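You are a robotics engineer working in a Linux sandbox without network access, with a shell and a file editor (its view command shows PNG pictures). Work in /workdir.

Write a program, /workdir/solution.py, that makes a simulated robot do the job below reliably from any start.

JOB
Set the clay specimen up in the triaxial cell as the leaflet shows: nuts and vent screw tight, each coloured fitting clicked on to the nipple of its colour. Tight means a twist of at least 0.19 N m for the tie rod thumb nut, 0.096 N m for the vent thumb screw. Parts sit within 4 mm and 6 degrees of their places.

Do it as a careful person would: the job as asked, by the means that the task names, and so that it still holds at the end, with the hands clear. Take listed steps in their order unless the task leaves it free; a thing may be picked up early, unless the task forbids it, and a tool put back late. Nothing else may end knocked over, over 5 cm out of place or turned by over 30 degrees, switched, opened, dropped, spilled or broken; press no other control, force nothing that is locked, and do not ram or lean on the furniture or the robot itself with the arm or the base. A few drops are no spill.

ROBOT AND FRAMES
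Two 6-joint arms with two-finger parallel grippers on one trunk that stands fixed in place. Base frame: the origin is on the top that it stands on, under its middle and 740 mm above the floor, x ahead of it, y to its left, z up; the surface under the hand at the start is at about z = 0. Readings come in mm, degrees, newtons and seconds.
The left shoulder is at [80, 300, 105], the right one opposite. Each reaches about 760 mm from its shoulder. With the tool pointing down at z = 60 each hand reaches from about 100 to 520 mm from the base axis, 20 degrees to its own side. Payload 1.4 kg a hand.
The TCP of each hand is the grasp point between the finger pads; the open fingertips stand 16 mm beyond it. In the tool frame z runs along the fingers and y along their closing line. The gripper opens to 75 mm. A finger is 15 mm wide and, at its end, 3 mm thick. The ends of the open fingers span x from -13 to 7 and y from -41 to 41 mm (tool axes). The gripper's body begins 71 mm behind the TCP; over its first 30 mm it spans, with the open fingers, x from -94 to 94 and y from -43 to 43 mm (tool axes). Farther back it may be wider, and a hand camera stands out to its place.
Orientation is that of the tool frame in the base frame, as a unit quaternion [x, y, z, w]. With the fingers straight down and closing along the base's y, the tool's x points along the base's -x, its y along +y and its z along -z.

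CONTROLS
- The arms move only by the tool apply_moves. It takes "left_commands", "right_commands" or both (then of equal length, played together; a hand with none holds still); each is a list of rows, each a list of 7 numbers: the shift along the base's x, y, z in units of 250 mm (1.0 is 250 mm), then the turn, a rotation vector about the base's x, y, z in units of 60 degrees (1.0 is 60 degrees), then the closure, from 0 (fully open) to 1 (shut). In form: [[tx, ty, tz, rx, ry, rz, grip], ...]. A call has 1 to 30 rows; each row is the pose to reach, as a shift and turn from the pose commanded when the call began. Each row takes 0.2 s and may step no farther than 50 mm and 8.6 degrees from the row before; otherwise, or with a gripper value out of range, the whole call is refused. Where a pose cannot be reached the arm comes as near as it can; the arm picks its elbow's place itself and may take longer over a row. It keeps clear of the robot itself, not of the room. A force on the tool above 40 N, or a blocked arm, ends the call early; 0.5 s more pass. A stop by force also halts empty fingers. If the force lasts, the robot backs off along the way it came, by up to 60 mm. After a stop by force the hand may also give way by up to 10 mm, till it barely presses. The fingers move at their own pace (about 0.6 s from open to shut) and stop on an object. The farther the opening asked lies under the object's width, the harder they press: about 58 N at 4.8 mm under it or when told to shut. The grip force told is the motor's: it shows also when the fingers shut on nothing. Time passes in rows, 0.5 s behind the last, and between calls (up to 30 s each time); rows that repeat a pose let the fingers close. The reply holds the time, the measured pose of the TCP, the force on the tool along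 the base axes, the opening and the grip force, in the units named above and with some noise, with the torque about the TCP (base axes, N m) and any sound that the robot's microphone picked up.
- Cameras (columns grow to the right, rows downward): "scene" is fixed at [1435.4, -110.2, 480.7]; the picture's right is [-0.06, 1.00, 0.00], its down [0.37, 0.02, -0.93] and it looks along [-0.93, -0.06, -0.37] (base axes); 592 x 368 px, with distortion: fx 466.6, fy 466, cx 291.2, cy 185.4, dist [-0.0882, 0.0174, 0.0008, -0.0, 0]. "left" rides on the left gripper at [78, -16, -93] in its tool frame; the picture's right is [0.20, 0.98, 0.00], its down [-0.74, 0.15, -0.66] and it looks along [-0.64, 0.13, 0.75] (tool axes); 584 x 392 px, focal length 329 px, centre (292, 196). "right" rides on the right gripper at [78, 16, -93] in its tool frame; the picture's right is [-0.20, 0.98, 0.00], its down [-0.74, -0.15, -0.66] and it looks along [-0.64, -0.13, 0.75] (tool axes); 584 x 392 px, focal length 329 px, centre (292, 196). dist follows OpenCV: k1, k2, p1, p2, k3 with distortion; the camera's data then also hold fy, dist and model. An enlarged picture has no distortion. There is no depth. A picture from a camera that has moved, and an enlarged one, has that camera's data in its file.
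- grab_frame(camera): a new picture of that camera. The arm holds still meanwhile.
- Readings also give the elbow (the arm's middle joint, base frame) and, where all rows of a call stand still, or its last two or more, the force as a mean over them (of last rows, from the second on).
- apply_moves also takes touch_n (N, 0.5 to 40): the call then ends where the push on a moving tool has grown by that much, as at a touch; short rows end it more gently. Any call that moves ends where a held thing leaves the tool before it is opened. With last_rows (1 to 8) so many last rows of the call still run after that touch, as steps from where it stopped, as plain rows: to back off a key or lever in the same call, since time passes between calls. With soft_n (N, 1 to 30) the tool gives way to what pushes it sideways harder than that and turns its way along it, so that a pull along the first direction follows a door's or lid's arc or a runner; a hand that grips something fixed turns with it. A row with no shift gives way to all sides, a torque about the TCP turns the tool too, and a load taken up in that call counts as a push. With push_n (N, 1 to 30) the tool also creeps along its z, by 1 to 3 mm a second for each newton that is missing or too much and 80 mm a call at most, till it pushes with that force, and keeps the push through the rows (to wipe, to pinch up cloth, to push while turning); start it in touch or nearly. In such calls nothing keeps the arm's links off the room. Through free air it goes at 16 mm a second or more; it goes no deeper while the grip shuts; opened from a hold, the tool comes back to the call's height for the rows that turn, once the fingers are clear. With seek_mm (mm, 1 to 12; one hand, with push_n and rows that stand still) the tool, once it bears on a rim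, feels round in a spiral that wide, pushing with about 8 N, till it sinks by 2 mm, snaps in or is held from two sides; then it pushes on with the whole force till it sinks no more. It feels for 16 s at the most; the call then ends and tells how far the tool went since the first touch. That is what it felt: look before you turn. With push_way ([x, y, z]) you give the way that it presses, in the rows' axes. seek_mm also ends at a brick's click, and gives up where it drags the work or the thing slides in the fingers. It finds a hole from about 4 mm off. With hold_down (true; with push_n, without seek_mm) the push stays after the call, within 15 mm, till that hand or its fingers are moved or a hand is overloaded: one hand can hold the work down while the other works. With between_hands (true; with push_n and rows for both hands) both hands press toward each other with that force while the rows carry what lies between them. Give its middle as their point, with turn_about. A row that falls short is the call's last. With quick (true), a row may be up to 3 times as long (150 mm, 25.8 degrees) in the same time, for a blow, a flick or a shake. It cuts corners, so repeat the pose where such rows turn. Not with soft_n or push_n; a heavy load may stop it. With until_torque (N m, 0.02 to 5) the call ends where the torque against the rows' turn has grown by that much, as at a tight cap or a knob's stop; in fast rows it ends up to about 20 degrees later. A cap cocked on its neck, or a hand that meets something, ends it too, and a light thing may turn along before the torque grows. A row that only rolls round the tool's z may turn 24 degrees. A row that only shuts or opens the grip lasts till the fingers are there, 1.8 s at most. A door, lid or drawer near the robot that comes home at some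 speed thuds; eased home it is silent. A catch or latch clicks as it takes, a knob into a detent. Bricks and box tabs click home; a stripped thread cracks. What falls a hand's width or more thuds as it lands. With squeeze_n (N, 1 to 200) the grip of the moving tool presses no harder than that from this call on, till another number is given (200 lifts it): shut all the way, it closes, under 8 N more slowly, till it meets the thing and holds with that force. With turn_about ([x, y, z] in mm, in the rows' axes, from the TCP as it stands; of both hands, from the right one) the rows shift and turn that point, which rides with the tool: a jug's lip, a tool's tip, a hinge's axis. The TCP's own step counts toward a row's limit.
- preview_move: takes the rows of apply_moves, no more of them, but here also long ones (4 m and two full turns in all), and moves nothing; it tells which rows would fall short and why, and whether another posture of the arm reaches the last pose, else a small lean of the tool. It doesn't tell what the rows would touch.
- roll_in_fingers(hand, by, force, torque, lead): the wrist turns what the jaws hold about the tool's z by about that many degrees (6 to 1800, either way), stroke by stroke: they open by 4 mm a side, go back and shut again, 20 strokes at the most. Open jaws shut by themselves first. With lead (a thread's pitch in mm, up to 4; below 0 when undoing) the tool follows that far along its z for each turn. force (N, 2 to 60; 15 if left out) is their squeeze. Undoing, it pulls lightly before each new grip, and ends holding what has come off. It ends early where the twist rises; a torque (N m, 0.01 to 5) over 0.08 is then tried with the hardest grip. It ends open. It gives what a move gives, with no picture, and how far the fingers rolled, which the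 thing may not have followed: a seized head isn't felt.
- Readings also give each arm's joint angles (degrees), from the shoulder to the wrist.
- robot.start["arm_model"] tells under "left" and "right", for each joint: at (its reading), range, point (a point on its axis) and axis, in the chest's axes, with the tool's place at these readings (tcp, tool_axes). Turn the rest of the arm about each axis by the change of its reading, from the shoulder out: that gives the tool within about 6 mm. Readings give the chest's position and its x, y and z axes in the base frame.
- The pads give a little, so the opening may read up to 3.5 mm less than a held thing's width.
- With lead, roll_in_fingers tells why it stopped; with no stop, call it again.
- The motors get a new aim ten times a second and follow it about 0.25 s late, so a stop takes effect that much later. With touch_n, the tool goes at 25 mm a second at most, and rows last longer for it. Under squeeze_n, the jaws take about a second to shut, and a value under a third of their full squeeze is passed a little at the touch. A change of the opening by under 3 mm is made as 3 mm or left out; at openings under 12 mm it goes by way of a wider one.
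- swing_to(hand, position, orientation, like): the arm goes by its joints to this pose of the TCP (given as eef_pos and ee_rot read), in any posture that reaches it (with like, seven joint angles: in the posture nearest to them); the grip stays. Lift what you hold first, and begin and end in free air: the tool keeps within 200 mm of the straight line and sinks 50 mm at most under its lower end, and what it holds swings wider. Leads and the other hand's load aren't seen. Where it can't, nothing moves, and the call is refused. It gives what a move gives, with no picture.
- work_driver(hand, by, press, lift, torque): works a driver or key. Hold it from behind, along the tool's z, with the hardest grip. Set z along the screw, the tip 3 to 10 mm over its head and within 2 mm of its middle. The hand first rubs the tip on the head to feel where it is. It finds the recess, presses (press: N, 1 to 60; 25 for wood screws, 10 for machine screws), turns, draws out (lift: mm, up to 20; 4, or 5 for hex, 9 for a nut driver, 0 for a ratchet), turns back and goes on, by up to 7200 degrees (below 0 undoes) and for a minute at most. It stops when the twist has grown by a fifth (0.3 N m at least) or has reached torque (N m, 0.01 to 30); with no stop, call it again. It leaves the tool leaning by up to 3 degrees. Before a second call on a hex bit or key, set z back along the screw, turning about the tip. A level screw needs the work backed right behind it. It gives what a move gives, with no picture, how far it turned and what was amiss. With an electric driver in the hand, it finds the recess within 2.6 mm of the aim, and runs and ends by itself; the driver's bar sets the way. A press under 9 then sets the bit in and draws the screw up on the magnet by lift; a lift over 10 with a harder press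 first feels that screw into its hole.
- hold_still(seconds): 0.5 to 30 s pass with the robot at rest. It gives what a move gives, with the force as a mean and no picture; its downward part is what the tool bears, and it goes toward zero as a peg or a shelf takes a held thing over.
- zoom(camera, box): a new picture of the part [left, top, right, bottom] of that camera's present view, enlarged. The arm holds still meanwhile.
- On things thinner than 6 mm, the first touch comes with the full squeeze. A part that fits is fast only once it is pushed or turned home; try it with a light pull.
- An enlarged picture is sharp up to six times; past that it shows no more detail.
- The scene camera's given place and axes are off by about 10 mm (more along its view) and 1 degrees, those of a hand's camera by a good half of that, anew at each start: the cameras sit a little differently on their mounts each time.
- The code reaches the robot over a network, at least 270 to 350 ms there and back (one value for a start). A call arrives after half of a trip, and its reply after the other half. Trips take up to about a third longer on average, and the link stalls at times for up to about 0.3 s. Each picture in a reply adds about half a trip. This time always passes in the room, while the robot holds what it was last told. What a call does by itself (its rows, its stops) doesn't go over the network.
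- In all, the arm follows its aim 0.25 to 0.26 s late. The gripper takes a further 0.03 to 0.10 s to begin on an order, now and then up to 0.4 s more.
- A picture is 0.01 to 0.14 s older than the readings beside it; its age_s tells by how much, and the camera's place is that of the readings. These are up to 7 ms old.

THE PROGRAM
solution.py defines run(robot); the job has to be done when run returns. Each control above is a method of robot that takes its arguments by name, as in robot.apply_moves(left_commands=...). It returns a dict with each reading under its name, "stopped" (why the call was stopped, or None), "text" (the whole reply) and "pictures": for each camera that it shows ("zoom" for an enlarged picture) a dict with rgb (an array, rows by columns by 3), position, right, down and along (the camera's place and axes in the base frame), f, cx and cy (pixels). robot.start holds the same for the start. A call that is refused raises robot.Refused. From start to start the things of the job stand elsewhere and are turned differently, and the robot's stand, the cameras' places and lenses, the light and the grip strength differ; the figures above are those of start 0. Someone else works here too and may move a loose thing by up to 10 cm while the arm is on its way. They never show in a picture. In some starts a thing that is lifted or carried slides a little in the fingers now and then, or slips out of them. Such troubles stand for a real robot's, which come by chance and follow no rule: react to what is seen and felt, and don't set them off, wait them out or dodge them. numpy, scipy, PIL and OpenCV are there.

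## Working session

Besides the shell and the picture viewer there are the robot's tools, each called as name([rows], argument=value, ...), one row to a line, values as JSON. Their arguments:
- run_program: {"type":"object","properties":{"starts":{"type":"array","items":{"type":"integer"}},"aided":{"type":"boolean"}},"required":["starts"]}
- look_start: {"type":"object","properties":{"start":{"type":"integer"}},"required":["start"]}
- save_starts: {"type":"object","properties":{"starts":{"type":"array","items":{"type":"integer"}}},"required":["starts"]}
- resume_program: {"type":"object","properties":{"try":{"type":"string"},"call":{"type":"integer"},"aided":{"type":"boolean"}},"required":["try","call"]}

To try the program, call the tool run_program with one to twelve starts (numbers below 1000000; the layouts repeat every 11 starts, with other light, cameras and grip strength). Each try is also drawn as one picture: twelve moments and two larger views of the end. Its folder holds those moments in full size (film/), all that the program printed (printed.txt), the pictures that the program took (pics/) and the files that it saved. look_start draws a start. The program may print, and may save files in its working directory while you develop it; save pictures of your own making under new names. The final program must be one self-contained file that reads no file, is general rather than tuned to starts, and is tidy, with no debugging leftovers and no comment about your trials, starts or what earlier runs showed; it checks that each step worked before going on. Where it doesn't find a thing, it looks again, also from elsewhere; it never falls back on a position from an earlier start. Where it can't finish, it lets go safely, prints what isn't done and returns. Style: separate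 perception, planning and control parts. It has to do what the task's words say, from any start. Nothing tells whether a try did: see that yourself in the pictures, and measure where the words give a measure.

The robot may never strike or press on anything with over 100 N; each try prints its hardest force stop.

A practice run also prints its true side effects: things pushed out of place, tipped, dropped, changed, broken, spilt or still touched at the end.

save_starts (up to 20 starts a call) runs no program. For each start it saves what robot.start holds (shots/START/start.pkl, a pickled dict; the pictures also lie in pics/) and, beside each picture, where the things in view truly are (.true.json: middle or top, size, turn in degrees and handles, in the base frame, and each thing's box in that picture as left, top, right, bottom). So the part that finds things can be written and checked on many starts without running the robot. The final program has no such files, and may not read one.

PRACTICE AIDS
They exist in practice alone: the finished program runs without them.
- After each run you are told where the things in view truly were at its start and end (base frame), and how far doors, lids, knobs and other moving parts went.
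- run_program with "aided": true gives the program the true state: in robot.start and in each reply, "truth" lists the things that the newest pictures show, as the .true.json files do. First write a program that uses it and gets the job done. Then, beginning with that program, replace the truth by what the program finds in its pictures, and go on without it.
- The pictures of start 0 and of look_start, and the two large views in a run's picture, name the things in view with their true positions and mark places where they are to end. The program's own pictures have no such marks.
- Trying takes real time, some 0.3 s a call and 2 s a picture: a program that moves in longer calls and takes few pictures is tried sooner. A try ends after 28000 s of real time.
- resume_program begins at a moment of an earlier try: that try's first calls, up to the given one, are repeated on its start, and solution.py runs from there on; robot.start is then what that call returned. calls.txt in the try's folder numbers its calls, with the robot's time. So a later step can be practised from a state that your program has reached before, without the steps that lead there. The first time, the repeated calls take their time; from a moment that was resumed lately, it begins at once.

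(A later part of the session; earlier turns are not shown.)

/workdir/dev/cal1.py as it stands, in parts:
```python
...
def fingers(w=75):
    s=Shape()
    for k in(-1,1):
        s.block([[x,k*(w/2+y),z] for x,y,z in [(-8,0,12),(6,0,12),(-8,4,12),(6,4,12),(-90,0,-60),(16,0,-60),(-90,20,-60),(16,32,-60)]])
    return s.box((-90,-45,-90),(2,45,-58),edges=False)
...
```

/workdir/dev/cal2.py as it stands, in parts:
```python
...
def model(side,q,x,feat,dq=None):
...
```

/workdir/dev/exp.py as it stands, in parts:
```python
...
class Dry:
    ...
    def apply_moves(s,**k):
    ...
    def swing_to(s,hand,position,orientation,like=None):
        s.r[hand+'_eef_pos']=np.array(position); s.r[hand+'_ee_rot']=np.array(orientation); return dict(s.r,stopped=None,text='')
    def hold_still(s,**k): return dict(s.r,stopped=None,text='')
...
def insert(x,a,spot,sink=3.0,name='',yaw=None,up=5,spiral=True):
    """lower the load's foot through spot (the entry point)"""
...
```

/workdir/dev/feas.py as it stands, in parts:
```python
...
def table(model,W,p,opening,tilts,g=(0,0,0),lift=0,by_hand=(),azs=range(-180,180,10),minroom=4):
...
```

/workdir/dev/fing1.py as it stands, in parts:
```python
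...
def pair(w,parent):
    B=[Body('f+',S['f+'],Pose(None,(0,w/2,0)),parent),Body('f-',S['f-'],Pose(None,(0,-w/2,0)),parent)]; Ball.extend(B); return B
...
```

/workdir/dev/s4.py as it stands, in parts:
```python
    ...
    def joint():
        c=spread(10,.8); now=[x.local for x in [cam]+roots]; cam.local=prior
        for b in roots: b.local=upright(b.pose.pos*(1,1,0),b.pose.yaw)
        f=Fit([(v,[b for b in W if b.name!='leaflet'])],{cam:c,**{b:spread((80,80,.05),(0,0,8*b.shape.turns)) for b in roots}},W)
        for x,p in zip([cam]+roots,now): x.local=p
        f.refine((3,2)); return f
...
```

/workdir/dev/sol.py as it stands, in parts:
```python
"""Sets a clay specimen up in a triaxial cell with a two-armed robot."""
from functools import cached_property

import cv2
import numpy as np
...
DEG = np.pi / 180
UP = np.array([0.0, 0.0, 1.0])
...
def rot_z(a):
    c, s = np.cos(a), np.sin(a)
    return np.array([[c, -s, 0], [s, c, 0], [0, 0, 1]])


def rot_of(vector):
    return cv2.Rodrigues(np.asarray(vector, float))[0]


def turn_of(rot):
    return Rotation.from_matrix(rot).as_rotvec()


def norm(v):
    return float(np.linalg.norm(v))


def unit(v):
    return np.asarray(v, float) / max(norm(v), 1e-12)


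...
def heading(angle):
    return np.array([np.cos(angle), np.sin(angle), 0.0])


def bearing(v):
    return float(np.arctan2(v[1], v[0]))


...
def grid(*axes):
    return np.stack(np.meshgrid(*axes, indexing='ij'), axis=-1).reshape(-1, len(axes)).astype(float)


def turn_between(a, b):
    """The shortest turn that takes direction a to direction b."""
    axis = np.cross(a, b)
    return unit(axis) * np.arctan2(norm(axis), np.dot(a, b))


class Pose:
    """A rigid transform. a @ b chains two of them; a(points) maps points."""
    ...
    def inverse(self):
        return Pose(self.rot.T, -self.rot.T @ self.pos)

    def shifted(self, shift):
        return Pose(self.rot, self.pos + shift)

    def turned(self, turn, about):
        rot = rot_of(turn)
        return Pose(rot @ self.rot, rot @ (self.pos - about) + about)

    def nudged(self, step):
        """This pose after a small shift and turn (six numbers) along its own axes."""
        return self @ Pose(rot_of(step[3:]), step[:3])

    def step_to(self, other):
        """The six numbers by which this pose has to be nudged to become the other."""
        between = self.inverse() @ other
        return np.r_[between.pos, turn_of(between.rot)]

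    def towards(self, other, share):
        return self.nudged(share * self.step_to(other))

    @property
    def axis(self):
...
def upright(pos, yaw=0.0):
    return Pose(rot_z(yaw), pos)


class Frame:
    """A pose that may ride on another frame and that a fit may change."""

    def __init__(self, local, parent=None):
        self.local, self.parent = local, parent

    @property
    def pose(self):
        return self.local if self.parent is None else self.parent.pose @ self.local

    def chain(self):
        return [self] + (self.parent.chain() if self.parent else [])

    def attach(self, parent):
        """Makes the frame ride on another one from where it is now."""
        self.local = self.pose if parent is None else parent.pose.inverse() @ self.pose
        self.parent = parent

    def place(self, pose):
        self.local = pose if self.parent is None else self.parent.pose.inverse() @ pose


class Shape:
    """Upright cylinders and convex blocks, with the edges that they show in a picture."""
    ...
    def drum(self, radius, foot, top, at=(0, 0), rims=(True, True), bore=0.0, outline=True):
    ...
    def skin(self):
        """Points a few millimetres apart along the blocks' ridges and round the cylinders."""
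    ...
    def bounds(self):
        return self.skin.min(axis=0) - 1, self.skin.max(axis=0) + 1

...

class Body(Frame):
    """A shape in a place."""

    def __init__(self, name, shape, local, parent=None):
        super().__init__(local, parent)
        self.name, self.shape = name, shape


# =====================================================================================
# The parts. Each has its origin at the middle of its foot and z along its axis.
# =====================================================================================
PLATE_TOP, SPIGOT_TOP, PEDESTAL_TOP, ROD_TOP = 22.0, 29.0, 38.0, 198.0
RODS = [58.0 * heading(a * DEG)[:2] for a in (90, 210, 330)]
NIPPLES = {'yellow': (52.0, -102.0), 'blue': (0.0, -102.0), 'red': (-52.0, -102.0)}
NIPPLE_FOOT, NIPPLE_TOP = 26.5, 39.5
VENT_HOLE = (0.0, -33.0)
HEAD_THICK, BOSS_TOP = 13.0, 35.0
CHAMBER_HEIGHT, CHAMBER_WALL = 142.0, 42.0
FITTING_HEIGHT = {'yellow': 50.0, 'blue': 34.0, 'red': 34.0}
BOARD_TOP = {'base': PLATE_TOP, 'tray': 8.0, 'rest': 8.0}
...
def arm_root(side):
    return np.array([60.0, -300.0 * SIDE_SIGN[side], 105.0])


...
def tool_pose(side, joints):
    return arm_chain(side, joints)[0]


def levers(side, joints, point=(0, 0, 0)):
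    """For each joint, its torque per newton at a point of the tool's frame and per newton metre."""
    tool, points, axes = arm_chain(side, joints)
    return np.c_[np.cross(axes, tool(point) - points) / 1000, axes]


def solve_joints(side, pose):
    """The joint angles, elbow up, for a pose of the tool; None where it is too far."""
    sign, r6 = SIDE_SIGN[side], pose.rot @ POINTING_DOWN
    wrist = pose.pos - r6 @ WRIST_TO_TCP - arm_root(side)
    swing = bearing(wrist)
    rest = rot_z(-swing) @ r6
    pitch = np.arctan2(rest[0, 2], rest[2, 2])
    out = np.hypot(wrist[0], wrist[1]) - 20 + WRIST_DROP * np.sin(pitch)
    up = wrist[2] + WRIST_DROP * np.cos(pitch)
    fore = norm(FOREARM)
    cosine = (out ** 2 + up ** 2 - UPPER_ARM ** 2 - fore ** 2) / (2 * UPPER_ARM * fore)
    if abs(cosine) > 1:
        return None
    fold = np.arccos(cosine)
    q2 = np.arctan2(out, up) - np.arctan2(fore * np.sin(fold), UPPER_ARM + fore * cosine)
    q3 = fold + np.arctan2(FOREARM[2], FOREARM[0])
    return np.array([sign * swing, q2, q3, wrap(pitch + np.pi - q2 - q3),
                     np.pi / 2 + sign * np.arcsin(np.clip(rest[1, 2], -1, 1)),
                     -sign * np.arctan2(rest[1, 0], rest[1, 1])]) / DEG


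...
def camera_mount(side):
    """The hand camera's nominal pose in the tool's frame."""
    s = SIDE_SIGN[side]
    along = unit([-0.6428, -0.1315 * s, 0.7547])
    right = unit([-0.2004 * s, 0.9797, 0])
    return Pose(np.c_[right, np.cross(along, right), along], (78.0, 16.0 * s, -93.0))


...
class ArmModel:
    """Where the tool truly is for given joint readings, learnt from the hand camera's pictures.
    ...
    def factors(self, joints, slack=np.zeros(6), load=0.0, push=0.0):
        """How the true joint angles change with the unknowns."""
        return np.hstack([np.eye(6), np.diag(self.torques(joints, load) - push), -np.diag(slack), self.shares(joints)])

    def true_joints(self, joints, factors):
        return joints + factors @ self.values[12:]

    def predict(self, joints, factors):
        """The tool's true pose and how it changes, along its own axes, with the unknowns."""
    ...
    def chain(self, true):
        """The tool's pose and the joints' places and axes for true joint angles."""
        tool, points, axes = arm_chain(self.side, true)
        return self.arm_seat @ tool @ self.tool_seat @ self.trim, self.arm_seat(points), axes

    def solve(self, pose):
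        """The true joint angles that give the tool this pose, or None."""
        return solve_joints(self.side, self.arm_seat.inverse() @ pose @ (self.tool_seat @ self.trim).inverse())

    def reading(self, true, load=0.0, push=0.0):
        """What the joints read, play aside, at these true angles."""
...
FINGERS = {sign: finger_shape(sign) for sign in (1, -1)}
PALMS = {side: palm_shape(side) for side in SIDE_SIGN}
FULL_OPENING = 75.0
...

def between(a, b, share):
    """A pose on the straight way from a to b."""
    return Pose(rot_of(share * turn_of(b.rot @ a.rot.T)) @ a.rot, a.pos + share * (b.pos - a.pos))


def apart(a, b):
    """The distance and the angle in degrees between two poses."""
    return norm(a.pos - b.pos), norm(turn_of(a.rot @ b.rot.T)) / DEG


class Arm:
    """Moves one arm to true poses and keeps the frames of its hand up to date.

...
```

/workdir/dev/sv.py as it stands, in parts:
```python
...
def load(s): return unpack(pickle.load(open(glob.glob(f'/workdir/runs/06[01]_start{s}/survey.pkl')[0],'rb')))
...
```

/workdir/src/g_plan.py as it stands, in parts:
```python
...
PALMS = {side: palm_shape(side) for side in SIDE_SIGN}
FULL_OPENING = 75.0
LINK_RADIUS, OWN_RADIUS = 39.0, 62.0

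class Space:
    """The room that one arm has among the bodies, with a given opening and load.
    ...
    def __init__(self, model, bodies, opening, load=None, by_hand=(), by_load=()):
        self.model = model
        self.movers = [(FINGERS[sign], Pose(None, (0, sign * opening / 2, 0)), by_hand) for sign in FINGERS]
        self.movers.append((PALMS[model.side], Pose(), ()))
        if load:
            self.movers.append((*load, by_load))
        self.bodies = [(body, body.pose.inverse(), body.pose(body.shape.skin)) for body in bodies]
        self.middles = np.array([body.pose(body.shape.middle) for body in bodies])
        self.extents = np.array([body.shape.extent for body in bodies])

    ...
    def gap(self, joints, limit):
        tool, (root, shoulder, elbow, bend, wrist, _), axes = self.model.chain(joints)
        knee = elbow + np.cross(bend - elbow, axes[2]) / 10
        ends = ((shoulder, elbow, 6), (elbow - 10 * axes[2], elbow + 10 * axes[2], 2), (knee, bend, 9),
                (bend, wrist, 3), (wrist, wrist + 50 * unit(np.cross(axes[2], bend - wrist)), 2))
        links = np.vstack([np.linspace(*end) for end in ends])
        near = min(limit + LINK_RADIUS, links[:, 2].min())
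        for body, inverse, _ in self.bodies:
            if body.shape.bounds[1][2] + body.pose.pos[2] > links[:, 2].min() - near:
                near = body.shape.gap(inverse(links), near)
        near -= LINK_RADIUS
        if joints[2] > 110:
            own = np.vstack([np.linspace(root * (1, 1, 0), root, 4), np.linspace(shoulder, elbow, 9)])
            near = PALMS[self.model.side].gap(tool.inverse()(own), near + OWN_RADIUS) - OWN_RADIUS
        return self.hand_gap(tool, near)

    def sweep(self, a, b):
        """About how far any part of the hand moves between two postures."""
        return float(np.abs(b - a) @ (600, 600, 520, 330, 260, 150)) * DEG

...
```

```bash
cd /workdir; mkdir -p dev/old && cp -r src dev/old/src_a && cp dev/sol.py dev/old/sol_a.py
python3 - <<'E'
import re
p='/workdir/src/a_geometry.py'; t=open(p).read()
t=t.replace("from functools import cached_property\n","from functools import cached_property\nfrom typing import NamedTuple\n")
t=t.replace('''class Body(Frame):
    """A shape in a place."""

    def __init__(self, name, shape, local, parent=None):
        super().__init__(local, parent)
        self.name, self.shape = name, shape
''','''class Body(Frame):
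    """A shape in a place."""

    def __init__(self, name, shape, local, parent=None):
        super().__init__(local, parent)
        self.name, self.shape = name, shape

    @property
    def middle(self):
        return self.pose(self.shape.middle)

    def family(self, bodies):
        """This body and those of the given ones that ride on it."""
        return [self] + [body for body in bodies if self in body.chain()[1:]]


class Trouble(Exception):
    """A step did not work out."""
''')
open(p,'w').write(t)
p='/workdir/src/b_parts.py'; t=open(p).read()
t=t.rstrip('\n')+'''


class Hold(NamedTuple):
    """How a kind of part is gripped."""
    low: float        # height of the pads' lower corners over the part's foot
    width: float      # what lies between the pads
    opening: float
    squeeze: float    # newtons
    weight: float     # kilograms
    tilts: tuple      # of the tool from straight down, in degrees, the best first
    lift: float = 40.0
    off: float = 0.0  # from the part's axis to the grip, along the closing line
    at: tuple = (0.0, 0.0, 0.0)  # where that axis is


FULL_SQUEEZE = 200.0
HOLDS = {
    **{colour: Hold(height - 24, 20.8, 40, FULL_SQUEEZE, 0.03, (20, 24, 28, 32, 36, 40, 44, 48))
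       for colour, height in FITTING_HEIGHT.items()},
    'chamber': Hold(128, 6, 28, FULL_SQUEEZE, 0.27, (55, 51, 59, 47, 63), 30, off=42),
    'specimen': Hold(50, 38, 56, 6, 0.16, (55, 51, 47, 59, 43)),
    'disc': Hold(1, 38, 54, 15, 0.02, (43, 45, 41, 47, 38, 49, 35)),
    'pad': Hold(6, 38, 54, 15, 0.03, (43, 46, 48, 50, 52, 40, 37)),
    'rest': Hold(9.5, 26, 44, 25, 0.0, (44, 47, 49, 51, 52, 40), 0, at=(70.0, 0.0, 0.0)),
    'head': Hold(16, 30, 50, FULL_SQUEEZE, 0.5, (48, 50, 45, 52, 42)),
    'washer': Hold(-3, 21.6, 36, 20, 0.0, (42, 45, 38, 34, 48, 30)),
    'nut': Hold(6.5, 26.3, 42, 20, 0.02, (42, 45, 38, 34, 48, 30)),
    'vent screw': Hold(35.5, 21.7, 40, 20, 0.02, (45, 41, 49, 37, 33)),
    'ram': Hold(78.5, 22, 40, 25, 0.1, (45, 49, 41, 53, 37), 50),
}
'''
open(p,'w').write(t)
E
cat > src/h_arm.py <<'E'


# =====================================================================================
# Control: one arm
# =====================================================================================
class Stopped(Trouble):
    """The robot ended a move early."""


class Slipped(Trouble):
    """The part has left the fingers."""


class Arm:
    """Moves one arm to true poses and keeps the frames of its links and hand up to date.

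    The joints are springs, so a force is made by aiming past the wanted posture.
    """
    PLAY = np.array([0.13, 0.05, 0.05, 0.05, 0.05, 0.05])
    STIFFNESS = np.array([80.0, 80, 80, 10, 10, 10]) * DEG
    FRICTION = np.array([0.15, 0.4, 0.15, 0.25, 0.25, 0.15])
    RELUCTANCE = np.array([1.0, 2.0, 1.3, 0.35, 0.35, 0.2])

    def __init__(self, robot, side):
        self.robot, self.side = robot, side
        self.model = ArmModel(side)
        self.hand = Frame(Pose())
        self.camera, self.grasp = Frame(camera_mount(side), self.hand), Frame(Pose(), self.hand)
        self.fingers = [Body('finger', FINGERS[sign], Pose(), self.hand) for sign in FINGERS]
        self.palm = Body('palm', PALMS[side], Pose(), self.hand)
        self.links = [Body('link', shape, Pose()) for shape in LINKS]
        self.load, self.width, self.weight = None, 0.0, 0.0
        self.push, self.bias, self.slack = np.zeros(6), np.zeros(6), np.zeros(6)
        self.closure, self.joints = 0.0, None
        self.note(robot.start)
        self.aim, self.wanted, self.in_step = self.joints, self.posture, False

    def note(self, reply):
        """Takes in the readings of a reply."""
        def value(name):
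            return np.array(reply[f'{self.side}_{name}'], float)

        self.read = Pose(Rotation.from_quat(value('ee_rot')).as_matrix(), value('eef_pos'))
        joints = np.delete(value('joint angles'), 2)
        rough = tool_pose(self.side, joints)
        slopes = tool_slopes(self.side, joints) / ArmModel.UNITS[:, None]
        miss = np.r_[self.read.pos - rough.pos, turn_of(self.read.rot @ rough.rot.T) / DEG]
        joints += np.linalg.solve(slopes.T @ slopes + np.eye(6), slopes.T @ miss)
        if self.joints is not None:
            self.slack = np.clip(self.slack + (joints - self.joints) / self.PLAY, -1, 1)
        self.joints, self.text = joints, reply.get('text', '')
        self.torque, self.opening = value('ft_torque'), float(value('gripper_width'))
        for finger, sign in zip(self.fingers, FINGERS):
            finger.local = Pose(None, (0, sign * self.opening / 2, 0))
        self.locate()

    def locate(self):
        self.factors = self.model.factors(self.joints, self.slack, self.weight, self.push)
        self.posture = self.model.true_joints(self.joints, self.factors)
        self.hand.local, points, _ = self.model.chain(self.posture)
        for link, start, end in zip(self.links, points[1:], points[2:]):
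            link.local = Pose(rot_of(turn_between(UP, end - start)), start)

    def forget(self):
        """Drops the last picture's correction of the hand's frame."""
        self.model.trim = Pose()
        self.locate()

    def believe(self):
        """Keeps the correction that a fit made to the hand's frame, for the moves nearby."""
        self.model.trim = Pose()
        self.model.trim = self.model.chain(self.posture)[0].inverse() @ self.pose

    @property
    def pose(self):
        return self.hand.local

    @property
    def held(self):
        """The load's pose in the tool's frame."""
        return self.grasp.local @ self.load.local

    @property
    def point(self):
        """The load's foot, or else the pads' lower corner, in the tool's frame."""
        return self.held(HOLDS[self.load.name].at) if self.load else CORNER

    def play(self, aims, closures=None, **options):
        """Plays joint aims as rows."""
        closures = [self.closure] * len(aims) if closures is None else closures
        for first in range(0, len(aims), 30):
            start, rows = tool_pose(self.side, self.aim), []
            for joints, self.closure in zip(aims[first:first + 30], closures[first:]):
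                pose = tool_pose(self.side, joints)
                rows.append([*((pose.pos - start.pos) / 250), *(turn_of(pose.rot @ start.rot.T) / (60 * DEG)),
                             self.closure])
            reply = self.robot.apply_moves(**{self.side + '_commands': rows}, **options)
            self.note(reply)
            self.aim = joints
            stopped = reply.get('stopped') or 'out of reach' in self.text and 'a pose was out of reach'
            if stopped:
                self.aim, self.wanted, self.in_step = self.joints, self.posture, False
                self.push, self.bias = np.zeros(6), np.zeros(6)
                self.pause(1.0)
                raise Stopped(stopped)
            self.feel_load()

    def pause(self, seconds):
        self.note(self.robot.hold_still(seconds=seconds))
        self.feel_load()

    def feel_load(self):
        if self.load and self.opening < self.width - 3:
            raise Slipped(f'the {self.part_with(None).name} slipped out of the fingers')

    def paced(self, aims, pace):
        """Rows about `pace` millimetres apart that lead from the present aim through the given ones."""
        way = [self.aim]
        for joints in aims:
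            way += list(np.linspace(way[-1], joints, 2 + int(np.abs(joints - way[-1]).max() / 1.5))[1:])
        poses = [tool_pose(self.side, joints) for joints in way]
        marks = np.cumsum([0] + [max(distance, 5.5 * angle) + 1e-9 for distance, angle in map(apart, poses, poses[1:])])
        places = np.linspace(0, marks[-1], 2 + int(marks[-1] / pace))[1:]
        return list(np.transpose([np.interp(places, marks, column) for column in np.transpose(way)]))

    def resync(self):
        """After a stop the robot's aim is unknown; a swing in free air sets it anew."""
        if not self.in_step:
            pose = tool_pose(self.side, self.joints)
            self.aim, self.in_step = self.joints, True
            self.note(self.robot.swing_to(hand=self.side, position=pose.pos.tolist(),
                                          orientation=Rotation.from_matrix(pose.rot).as_quat().tolist(),
                                          like=np.insert(self.joints, 2, 0).tolist()))

    def aim_for(self, posture):
        """The aim at which the arm stands in a true posture, bearing its load and its push."""
        middle = self.held(self.load.shape.middle) if self.load else CORNER
        burden = levers(self.side, posture, middle)[:, 2] * 9.81 * self.weight
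        return self.model.reading(posture, self.weight, self.push) + (burden + self.push) / self.STIFFNESS + self.bias

    def postures(self, poses):
        found = [self.model.solve(pose) for pose in poses]
        if min(map(self.model.room, found)) < -6:
            raise Trouble(f'the {self.side} arm does not reach that far')
        return found

    def follow(self, postures, pace, hold=0):
        """Goes through true postures, ending a little past the last to make up for friction."""
        self.bias, self.push, self.wanted = np.zeros(6), np.zeros(6), postures[-1]
        aims = [self.aim_for(posture) for posture in postures]
        self.bias = self.FRICTION * np.clip(aims[-1] - (aims[-2] if len(aims) > 1 else self.aim), -1, 1)
        rows = self.paced(aims[:-1] + [aims[-1] + self.bias], pace)
        self.play(rows + rows[-1:] * hold)

    def line(self, pose, pace=12.0, hold=0):
        """Moves the tool in a straight line."""
        distance, angle = apart(self.pose, pose)
        shares = np.linspace(0, 1, 2 + int(max(distance, 5 * angle) / 10))[1:]
        self.follow(self.postures([between(self.pose, pose, share) for share in shares]), pace, hold)

    def steer(self, pose, height=0.4, lever=(8, 8, 3), point=None):
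        """One step to a pose, leaning against the error that friction left in the last step.

        An error in height counts `height` times, and a turn by its `lever` in millimetres.
        """
        point = self.point if point is None else point
        wanted, weights = self.model.chain(self.wanted)[0], np.r_[1, 1, height, lever]
        miss = weights * np.r_[wanted(point) - self.pose(point), turn_of(wanted.rot @ self.pose.rot.T)]
        slopes = weights[:, None] * tool_slopes(self.side, self.posture, point)
        step = np.linalg.solve(slopes.T @ slopes + np.diag(self.RELUCTANCE ** 2), slopes.T @ miss)
        self.bias, self.wanted = np.clip(self.bias + 0.6 * step, -2, 2), self.postures([pose])[0]
        self.play(self.paced([self.aim_for(self.wanted)], 10))

    def miss(self, pose):
        return pose(self.point) - self.pose(self.point)

    def settle(self, pose, within=0.8, tries=5, **weights):
        """Steers to a pose a few millimetres off and tells how far from it the arm stays."""
        for _ in range(tries):
            if norm(self.miss(pose) * (1, 1, 0.6)) < within:
                break
            self.steer(pose, **weights)
        return norm(self.miss(pose))

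    def pressing(self, pose, force):
        """The aim at which the tool, if it is held up in this pose, presses down with this force."""
        self.wanted = self.postures([pose])[0]
        self.push = -force * levers(self.side, self.wanted, self.point)[:, 2]
        return self.aim_for(self.wanted)

    def press(self, pose, force, hold=1):
        self.bias = np.zeros(6)
        rows = self.paced([self.pressing(pose, force)], 12)
        self.play(rows + rows[-1:] * hold)

    def grip(self, opening, squeeze=FULL_SQUEEZE, hold=3):
        self.closure = closure_for(opening)
        self.play([self.aim] * hold, squeeze_n=squeeze)

    def take(self, body, point):
        """Notes that the fingers have shut on a body at this point."""
        self.grasp.place(upright(point, bearing(ahead(self.pose))))
        body.attach(self.grasp)
        self.grasp.local.pos[1] = 0
        self.load, self.width, self.weight = body, self.opening, HOLDS[body.name].weight

    def part_with(self, parent):
        """Notes that the load now rests on a body, or on the table."""
        body, self.load, self.weight = self.load, None, 0.0
        body.attach(parent)
        return body


def closure_for(opening):
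    return float(np.clip(1 - opening / FULL_OPENING, 0, 1))
E
python3 - <<'E'
p='/workdir/src/a_geometry.py'; t=open(p).read()
t=t.replace('''class Frame:
    """A pose that''','''def between(a, b, share):
    """A pose on the straight way from a to b."""
    return Pose(rot_of(share * turn_of(b.rot @ a.rot.T)) @ a.rot, a.pos + share * (b.pos - a.pos))


def apart(a, b):
    """The distance and the angle in degrees between two poses."""
    return norm(a.pos - b.pos), norm(turn_of(a.rot @ b.rot.T)) / DEG


class Frame:
    """A pose that''')
t=t.replace('''    def towards(self, other, share):
        return self.nudged(share * self.step_to(other))

''','')
open(p,'w').write(t)
p='/workdir/src/e_kin.py'; t=open(p).read()
t=t.replace('''def solve_joints(side''','''def tool_slopes(side, joints, point=(0, 0, 0)):
    """How a point of the tool's frame shifts and the tool turns for a degree of each joint."""
    return levers(side, joints, point).T * np.repeat((1000, 1), 3)[:, None] * DEG


def solve_joints(side''')
open(p,'w').write(t)
E
grep -n "towards(" src/*.py
```

```text
(no output)
```

```bash
cd /workdir; python3 - <<'E'
p='/workdir/src/g_plan.py'; t=open(p).read()
t=t.replace('''FULL_OPENING = 75.0
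''','''LINKS = [Shape().drum(55, -55, length + 55) for length in (UPPER_ARM, norm(FOREARM), WRIST_DROP)]
FULL_OPENING = 75.0
''')
t=t.replace('''        self.middles = np.array([body.pose(body.shape.middle) for body in bodies])
''','''        self.tops = [skin[:, 2].max() for _, _, skin in self.bodies]
        self.middles = np.array([body.middle for body in bodies])
''')
t=t.replace('''        for body, inverse, _ in self.bodies:
            if body.shape.bounds[1][2] + body.pose.pos[2] > links[:, 2].min() - near:
''','''        lowest = links[:, 2].min()
        for (body, inverse, _), top in zip(self.bodies, self.tops):
            if top > lowest - near:
''')
t=t.replace('''    def sweep(self, a, b):''','''    def ease(self, poses):
        """How freely the arm takes all these poses: about 1 at best, and under 0 if it cannot."""
        room, gap, postures = 18.0, 16.0, []
        for pose in poses:
            postures.append(self.model.solve(pose))
            room = min(room, self.model.room(postures[-1]) - 1)
            if room < 0:
                return -1.0
        for joints in postures:
            gap = self.gap(joints, gap)
            if gap < 2:
                return -1.0
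        room, gap = room / 18, (gap - 2) / 14
        twisted = max(abs(joints[4] - 90) / 250 + abs(joints[5]) / 500 for joints in postures)
        return min(room, gap) * (0.8 + 0.1 * (room + gap) - twisted)

    def sweep(self, a, b):''')
open(p,'w').write(t)
E
cat > src/g_tasks.py <<'E'


# =====================================================================================
# Planning: grips, places and viewpoints (azimuths and tilts in degrees)
# =====================================================================================
CORNER = np.array([6.2, 0.0, 15.4])  # of the pads, in the tool's frame: the lowest point of a tilted hand
AZIMUTHS = np.arange(-180, 180, 6.0)
STROKE = 114.0


def tool_at(point, azimuth, tilt):
    """The tool's pose with the pads' corner at a point."""
    return Pose(aim(azimuth, tilt), point) @ Pose(None, -CORNER)


def ahead(tool):
    """The level direction in which the fingers point."""
    return unit(np.cross(tool.rot[:, 1], UP))


def raised(tool, back, up):
    return tool.shifted(UP * up - back * ahead(tool))


class Grip(NamedTuple):
    """One way of gripping a body."""
    body: Body
    azimuth: float
    tilt: float
    side: int = 0

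    @property
    def point(self):
        hold = HOLDS[self.body.name]
        return self.body.pose(hold.at) + hold.low * UP + self.side * hold.off * heading((self.azimuth + 90) * DEG)

    @property
    def held(self):
        return self.tool().inverse() @ self.body.pose

    def tool(self, share=0.0):
        """The tool's pose at the grip, or this share of the way out to where it looks from."""
        clear = max(32, self.body.shape.bounds[1][2] - HOLDS[self.body.name].low + 16)
        return raised(tool_at(self.point, self.azimuth, self.tilt), 15 * share, clear * share)


class Seat(Frame):
    """Where a part's foot is to go.

    `way` lists points (back, up) of its way in. A `keyed` part has to be turned as the seat is.
    `gate` is the direction from the seat's x axis in which the hand has to come in between the rods.
    """

    def __init__(self, local, parent=None, way=((0, 0), (0, 30)), keyed=False, gate=None):
        super().__init__(local, parent)
        self.way, self.keyed, self.gate = way, keyed, gate

    def azimuths(self, held):
        if self.keyed:
            return [(self.pose.yaw + bearing(held.inverse().rot[:, 1])) / DEG - 90]
        return AZIMUTHS if self.gate is None else [self.pose.yaw / DEG + self.gate]

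    def tool(self, held, azimuth, back=0.0, up=0.0):
        """The tool's pose that has the part upright on its way to the seat."""
        choices, hand = self.azimuths(held), held.inverse()
        azimuth = choices[0] if len(choices) == 1 else azimuth
        return raised(upright(self.pose.pos, (azimuth + 90) * DEG - bearing(hand.rot[:, 1])) @ hand, back, up)


class Planner:
    """Chooses how the arms go about a step. It moves nothing."""

    def __init__(self, bodies, arms):
        self.bodies, self.arms = bodies, arms
        self.table, self.parked = None, []

    def named(self, name):
        return next(body for body in self.bodies if body.name == name)

    def mark_table(self):
        """The table reaches at least as far as the things that stand on it."""
        points = np.vstack([body.pose(body.shape.skin) for body in self.bodies])
        self.table = ConvexHull(points[points[:, 2] < 10, :2]).equations

    def inland(self, points):
        return -(points[..., :2] @ self.table[:, :2].T + self.table[:, 2]).max(axis=-1)

    def clearance(self, points, without):
        return np.min([body.shape.distance(body.pose.inverse()(points)) for body in self.bodies if body not in without],
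                      axis=0)

    def space(self, arm, opening, without=(), by_hand=()):
        """The room for the hand alone, as if the other arm were away."""
        return Space(arm.model, [body for body in self.bodies if body not in without], opening, by_hand=by_hand)

    def route(self, arm, goal, margin):
        """A way to a posture for the arm with its load, past the other arm, or None."""
        others = [body for other in self.arms if other is not arm for body in (other.palm, *other.links)]
        if Space(arm.model, others, arm.opening).gap(goal, 40) < 40:
            return None
        space = Space(arm.model, [body for body in self.bodies if body is not arm.load] + others, arm.opening,
                      arm.load and (arm.load.shape, arm.held))
        return space.route(arm.posture, goal, margin)

    def seat_space(self, arm, body, seat):
        without = [body] + (seat.parent.family(self.bodies) if seat.gate is not None else [])
        return self.space(arm, HOLDS[body.name].width + 10, without, [None])

    @staticmethod
    def way_in(space, seat, held):
        """The ease and the azimuth of the best way to a seat."""
        return max((space.ease(seat.tool(held, azimuth, *point) for point in seat.way), azimuth)
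                   for azimuth in seat.azimuths(held))

    def azimuth(self, arm, seat):
        ease, azimuth = self.way_in(self.seat_space(arm, arm.load, seat), seat, arm.held)
        return azimuth if ease > 0 else None

    def grips(self, arm, body):
        """For each tilt and side, the grips that the arm can take on a body, with their ease."""
        hold = HOLDS[body.name]
        space = self.space(arm, hold.opening, by_hand=[None, body, body.parent])
        for tilt in hold.tilts:
            for side in (1, -1) if hold.off else (0,):
                grips = [Grip(body, azimuth, tilt, side) for azimuth in AZIMUTHS]
                rated = [(space.ease(map(grip.tool, (0, 1))), grip) for grip in grips]
                yield sorted((pair for pair in rated if pair[0] > 0), key=lambda pair: -pair[0])

    def grip(self, arm, body, seats):
        """The ease, the grip and the seat with which a body is best brought to one of the seats."""
        best, spaces = (0.0, None, None), [self.seat_space(arm, body, seat) for seat in seats]
        for rated in self.grips(arm, body):
            for rank, (seat, space) in enumerate(zip(seats, spaces)):
                for taking, grip in rated if seat.keyed else rated[:1]:
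                    if taking * 0.95 ** rank > best[0]:
                        giving = self.way_in(space, seat, grip.held)[0]
                        ease = min(taking, giving) * (0.9 + 0.1 * max(taking, giving)) * 0.95 ** rank
                        best = max(best, (ease, grip, seat), key=lambda choice: choice[0])
            if best[0] > 0.72:
                break
        return best

    def parking(self, arm, body, count=6):
        """Free places on the table, the one that is least in the arm's way first."""
        radius, _, height = body.shape.bounds[1]
        root, base, rest = arm_root(arm.side) * (1, 1, 0), self.named('base').pose, self.named('rest').pose
        pulled = rest.shifted(130 * unit(root - rest.pos))
        goals = [base.pos, base(70 * heading(30 * DEG)), *pulled([(90, 0, 0), (-90, 0, 0)]), *rest([(70, 0, 0), (0, 0, 0)]),
                 *(other.pose.pos for other in (self.named('head'), *self.parked) if other is not body)]
        lanes = np.vstack([np.linspace(goal, goal + unit(root - goal) * min(150 + 3 * height, norm(root - goal)), 25)
                           for goal in np.multiply(goals, (1, 1, 0))])
        spots = grid(np.arange(150, 750, 15), np.arange(-500, 400, 15), 0)
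        reach = np.linalg.norm(spots - root, axis=1)
        merit = (np.minimum(self.clearance(spots + 4 * UP, [body]) - radius, 75) * 2
                 + np.minimum(np.linalg.norm(spots[:, None] - lanes, axis=2).min(axis=1) - radius, 70 + height / 2)
                 - np.abs(reach - 490) / 4 - np.linalg.norm(spots - body.pose.pos, axis=1) / 30)
        merit[self.inland(spots) < radius] = -np.inf
        seats = []
        for _ in range(count):
            spot = spots[merit.argmax()]
            merit[np.linalg.norm(spots - spot, axis=1) < 50] = -np.inf
            seats.append(Seat(upright(spot)))
        return seats

    def slide(self, arm, rest, goals, worth=lambda: 1.0):
        """The grip and the goal for sliding the rest to one of the goals, the earlier the better.

        `worth` rates a goal while the rest stands there.
        """
        start, family, post = rest.pose, rest.family(self.bodies), Pose(None, HOLDS['rest'].at)
        grips = sorted((pair for rated in self.grips(arm, rest) for pair in rated), key=lambda pair: -pair[0])
        space, best = self.space(arm, HOLDS['rest'].width, family, [None]), (0.0, None, None)
        for rank, goal in enumerate(goals):
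            keen = 0.98 ** rank
            if not grips or best[0] > 0.8 * min(grips[0][0], 0.9) * keen:
                break
            path = [between(start @ post, goal @ post, share) @ post.inverse() for share in (1, 0.5, 0.25, 0.75)]
            if self.clearance(np.vstack([pose(rest.shape.skin) for pose in path]), family).min() < 12:
                continue
            rest.place(goal)
            limit = worth()
            rest.place(start)
            for taking, grip in grips:
                if min(taking, limit) * keen > best[0] * 1.05:
                    ease = min(taking, limit, space.ease(pose @ grip.held.inverse() for pose in path)) * keen
                    best = max(best, (ease, grip, goal), key=lambda choice: choice[0])
        return best

    def slide_in(self, arm, rest):
        """A slide of the rest that brings all that it carries into easy reach."""
        root, loads = arm_root(arm.side) * (1, 1, 0), rest.family(self.bodies)[1:]
        way = unit(rest.pose.pos - root)
        reach = max(far for far in range(450, 760, 5)
                    if arm.model.room(arm.model.solve(tool_at(root + far * way + 45 * UP, bearing(way) / DEG, 43))) > 16)
        post, ends = rest.pose(HOLDS['rest'].at), np.array([(90, 0, 0), (-90, 0, 0)])
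        goals = [rest.pose.turned(UP * turn * DEG, post).shifted((x, y, 0))
                 for x, y, turn in grid(np.arange(-220, 1, 20), np.arange(-160, 121, 20), np.arange(-30, 61, 15))]
        goals = [goal for goal in goals if self.inland(goal(ends)).min() > 10
                 and max(norm((goal(load.local.pos) - root)[:2]) for load in loads) < reach]
        goals.sort(key=lambda goal: np.linalg.norm(goal(ends) - rest.pose(ends), axis=1).sum())

        def worth():
            space = self.space(arm, HOLDS['disc'].opening, by_hand=[None, rest, *loads])
            return min(max(space.ease(map(Grip(load, bearing(way) / DEG + turn, 43).tool, (0, 1)))
                           for turn in range(-45, 46, 15)) for load in loads)

        return self.slide(arm, rest, goals, worth)

    def slide_back(self, arm, rest, home):
        """A slide of the rest to where it stood, or as near to that as the arm gets."""
        inward, post = unit((arm_root(arm.side) - home.pos) * (1, 1, 0)), home(HOLDS['rest'].at)
        goals = [home.turned(UP * turn * DEG, post).shifted(short * inward)
                 for short, turn in grid(np.arange(0, 46, 5), (0, 8, -8, 16))]
        goals = sorted((goal for goal in goals if apart(goal, home)[0] < 40), key=lambda goal: np.dot(apart(goal, home), (1, 1)))
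        return self.slide(arm, rest, goals)

    def arc(self, arm, body):
        """The tilt and the two azimuths between which the hand has room to turn a screw."""
        hold, best = HOLDS[body.name], (0.0, None)
        space, corner = self.space(arm, hold.width + 12, [body]), body.pose.pos + hold.low * UP
        for tilt in range(46, 25, -4):
            eases = [space.ease(tool_at(corner - drop * UP, azimuth, tilt) for drop in (7, -2)) for azimuth in AZIMUTHS]
            for steps in range(5, int(STROKE / 6) + 1):
                least = np.min([np.roll(eases, -k) for k in range(steps + 1)], axis=0)
                merit, first = steps * min(least.max(), 0.25), AZIMUTHS[least.argmax()]
                best = max(best, (merit + 0.1 * least.max(), (tilt, first, first + 6 * steps)), key=lambda choice: choice[0])
        return best[1]

    def viewpoints(self, arm, point, turns=(-50, -25, 0, 25, 50), rolls=(-35, 0, 35)):
        """Postures, well clear of everything, from which the hand camera looks at a point."""
        space, mount, found = self.space(arm, FULL_OPENING), arm.camera.local, []
        for distance, tilt, turn, roll in grid((260, 340), (0, 12, 24, 36), turns, rolls):
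            rot = aim(bearing(point - arm_root(arm.side)) / DEG + turn, tilt) @ rot_z(roll * DEG)
            pose = Pose(rot, point - rot @ mount(distance * unit([0, -0.25, 1])))
            posture = arm.model.solve(pose)
            if arm.model.room(posture) > 12 and space.gap(posture, 45) > 40 and SIDE_SIGN[arm.side] * pose.pos[1] < 150:
                found.append(posture)
        return found

    def calibration(self, arm, count=6):
        """The viewpoints of the base that tell the most about the arm's errors."""
        postures = self.viewpoints(arm, self.named('base').pose((0, -20, 50)))
        slopes = [arm.model.predict(posture, arm.model.factors(posture))[1] for posture in postures]
        covariance, chosen = arm.model.covariance, []
        while slopes and len(chosen) < count:
            doubts = [rows @ covariance @ rows.T + ArmModel.SCATTER for rows in slopes]
            best = int(np.argmax(np.linalg.det(doubts)))
            rows = slopes.pop(best)
            covariance = covariance - covariance @ rows.T @ np.linalg.solve(doubts[best], rows @ covariance)
            chosen.append(postures.pop(best))
        return chosen

    def side_view(self, arm, point):
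        """A posture from which the hand camera sees a point across the other arm's way of looking."""
        space, mount, best = self.space(arm, FULL_OPENING), arm.camera.local, (-np.inf, None)
        for side, height, turn, tilt in grid(np.arange(75, 131, 10), (-40, 0, 40), (0, 15, 30), np.arange(26, 57, 6)):
            rot = aim(side + 180 + turn, tilt)
            tool = Pose(rot, point + 340 * heading(side * DEG) + height * UP - rot @ mount.pos)
            across, down, along = (tool @ mount).inverse()(point)
            posture = arm.model.solve(tool)
            merit = min(arm.model.room(posture), 12) / 6 - abs(side - 95) / 30 - abs(across / along) + height / 200
            if merit > best[0] and -0.45 < down / along < -0.12 and arm.model.room(posture) > 4 and space.gap(posture, 40) > 30:
                best = (merit, posture)
        return best[1]

    def aside(self, arm):
        """A posture in which the arm is out of the way."""
        space, sign = self.space(arm, FULL_OPENING), -SIDE_SIGN[arm.side]
        postures = [arm.model.solve(Pose(aim(sign * turn, 35), arm_root(arm.side) + 290 * heading(sign * turn * DEG) + 190 * UP))
                    for turn in (45, 30, 15, 0)]
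        return max(postures, key=lambda posture: space.gap(posture, 70))
E
ls src
```

```text
a_geometry.py
b_parts.py
c_consts.py
d_fit.py
e_kin.py
f_hand.py
g_plan.py
g_tasks.py
h_arm.py
```

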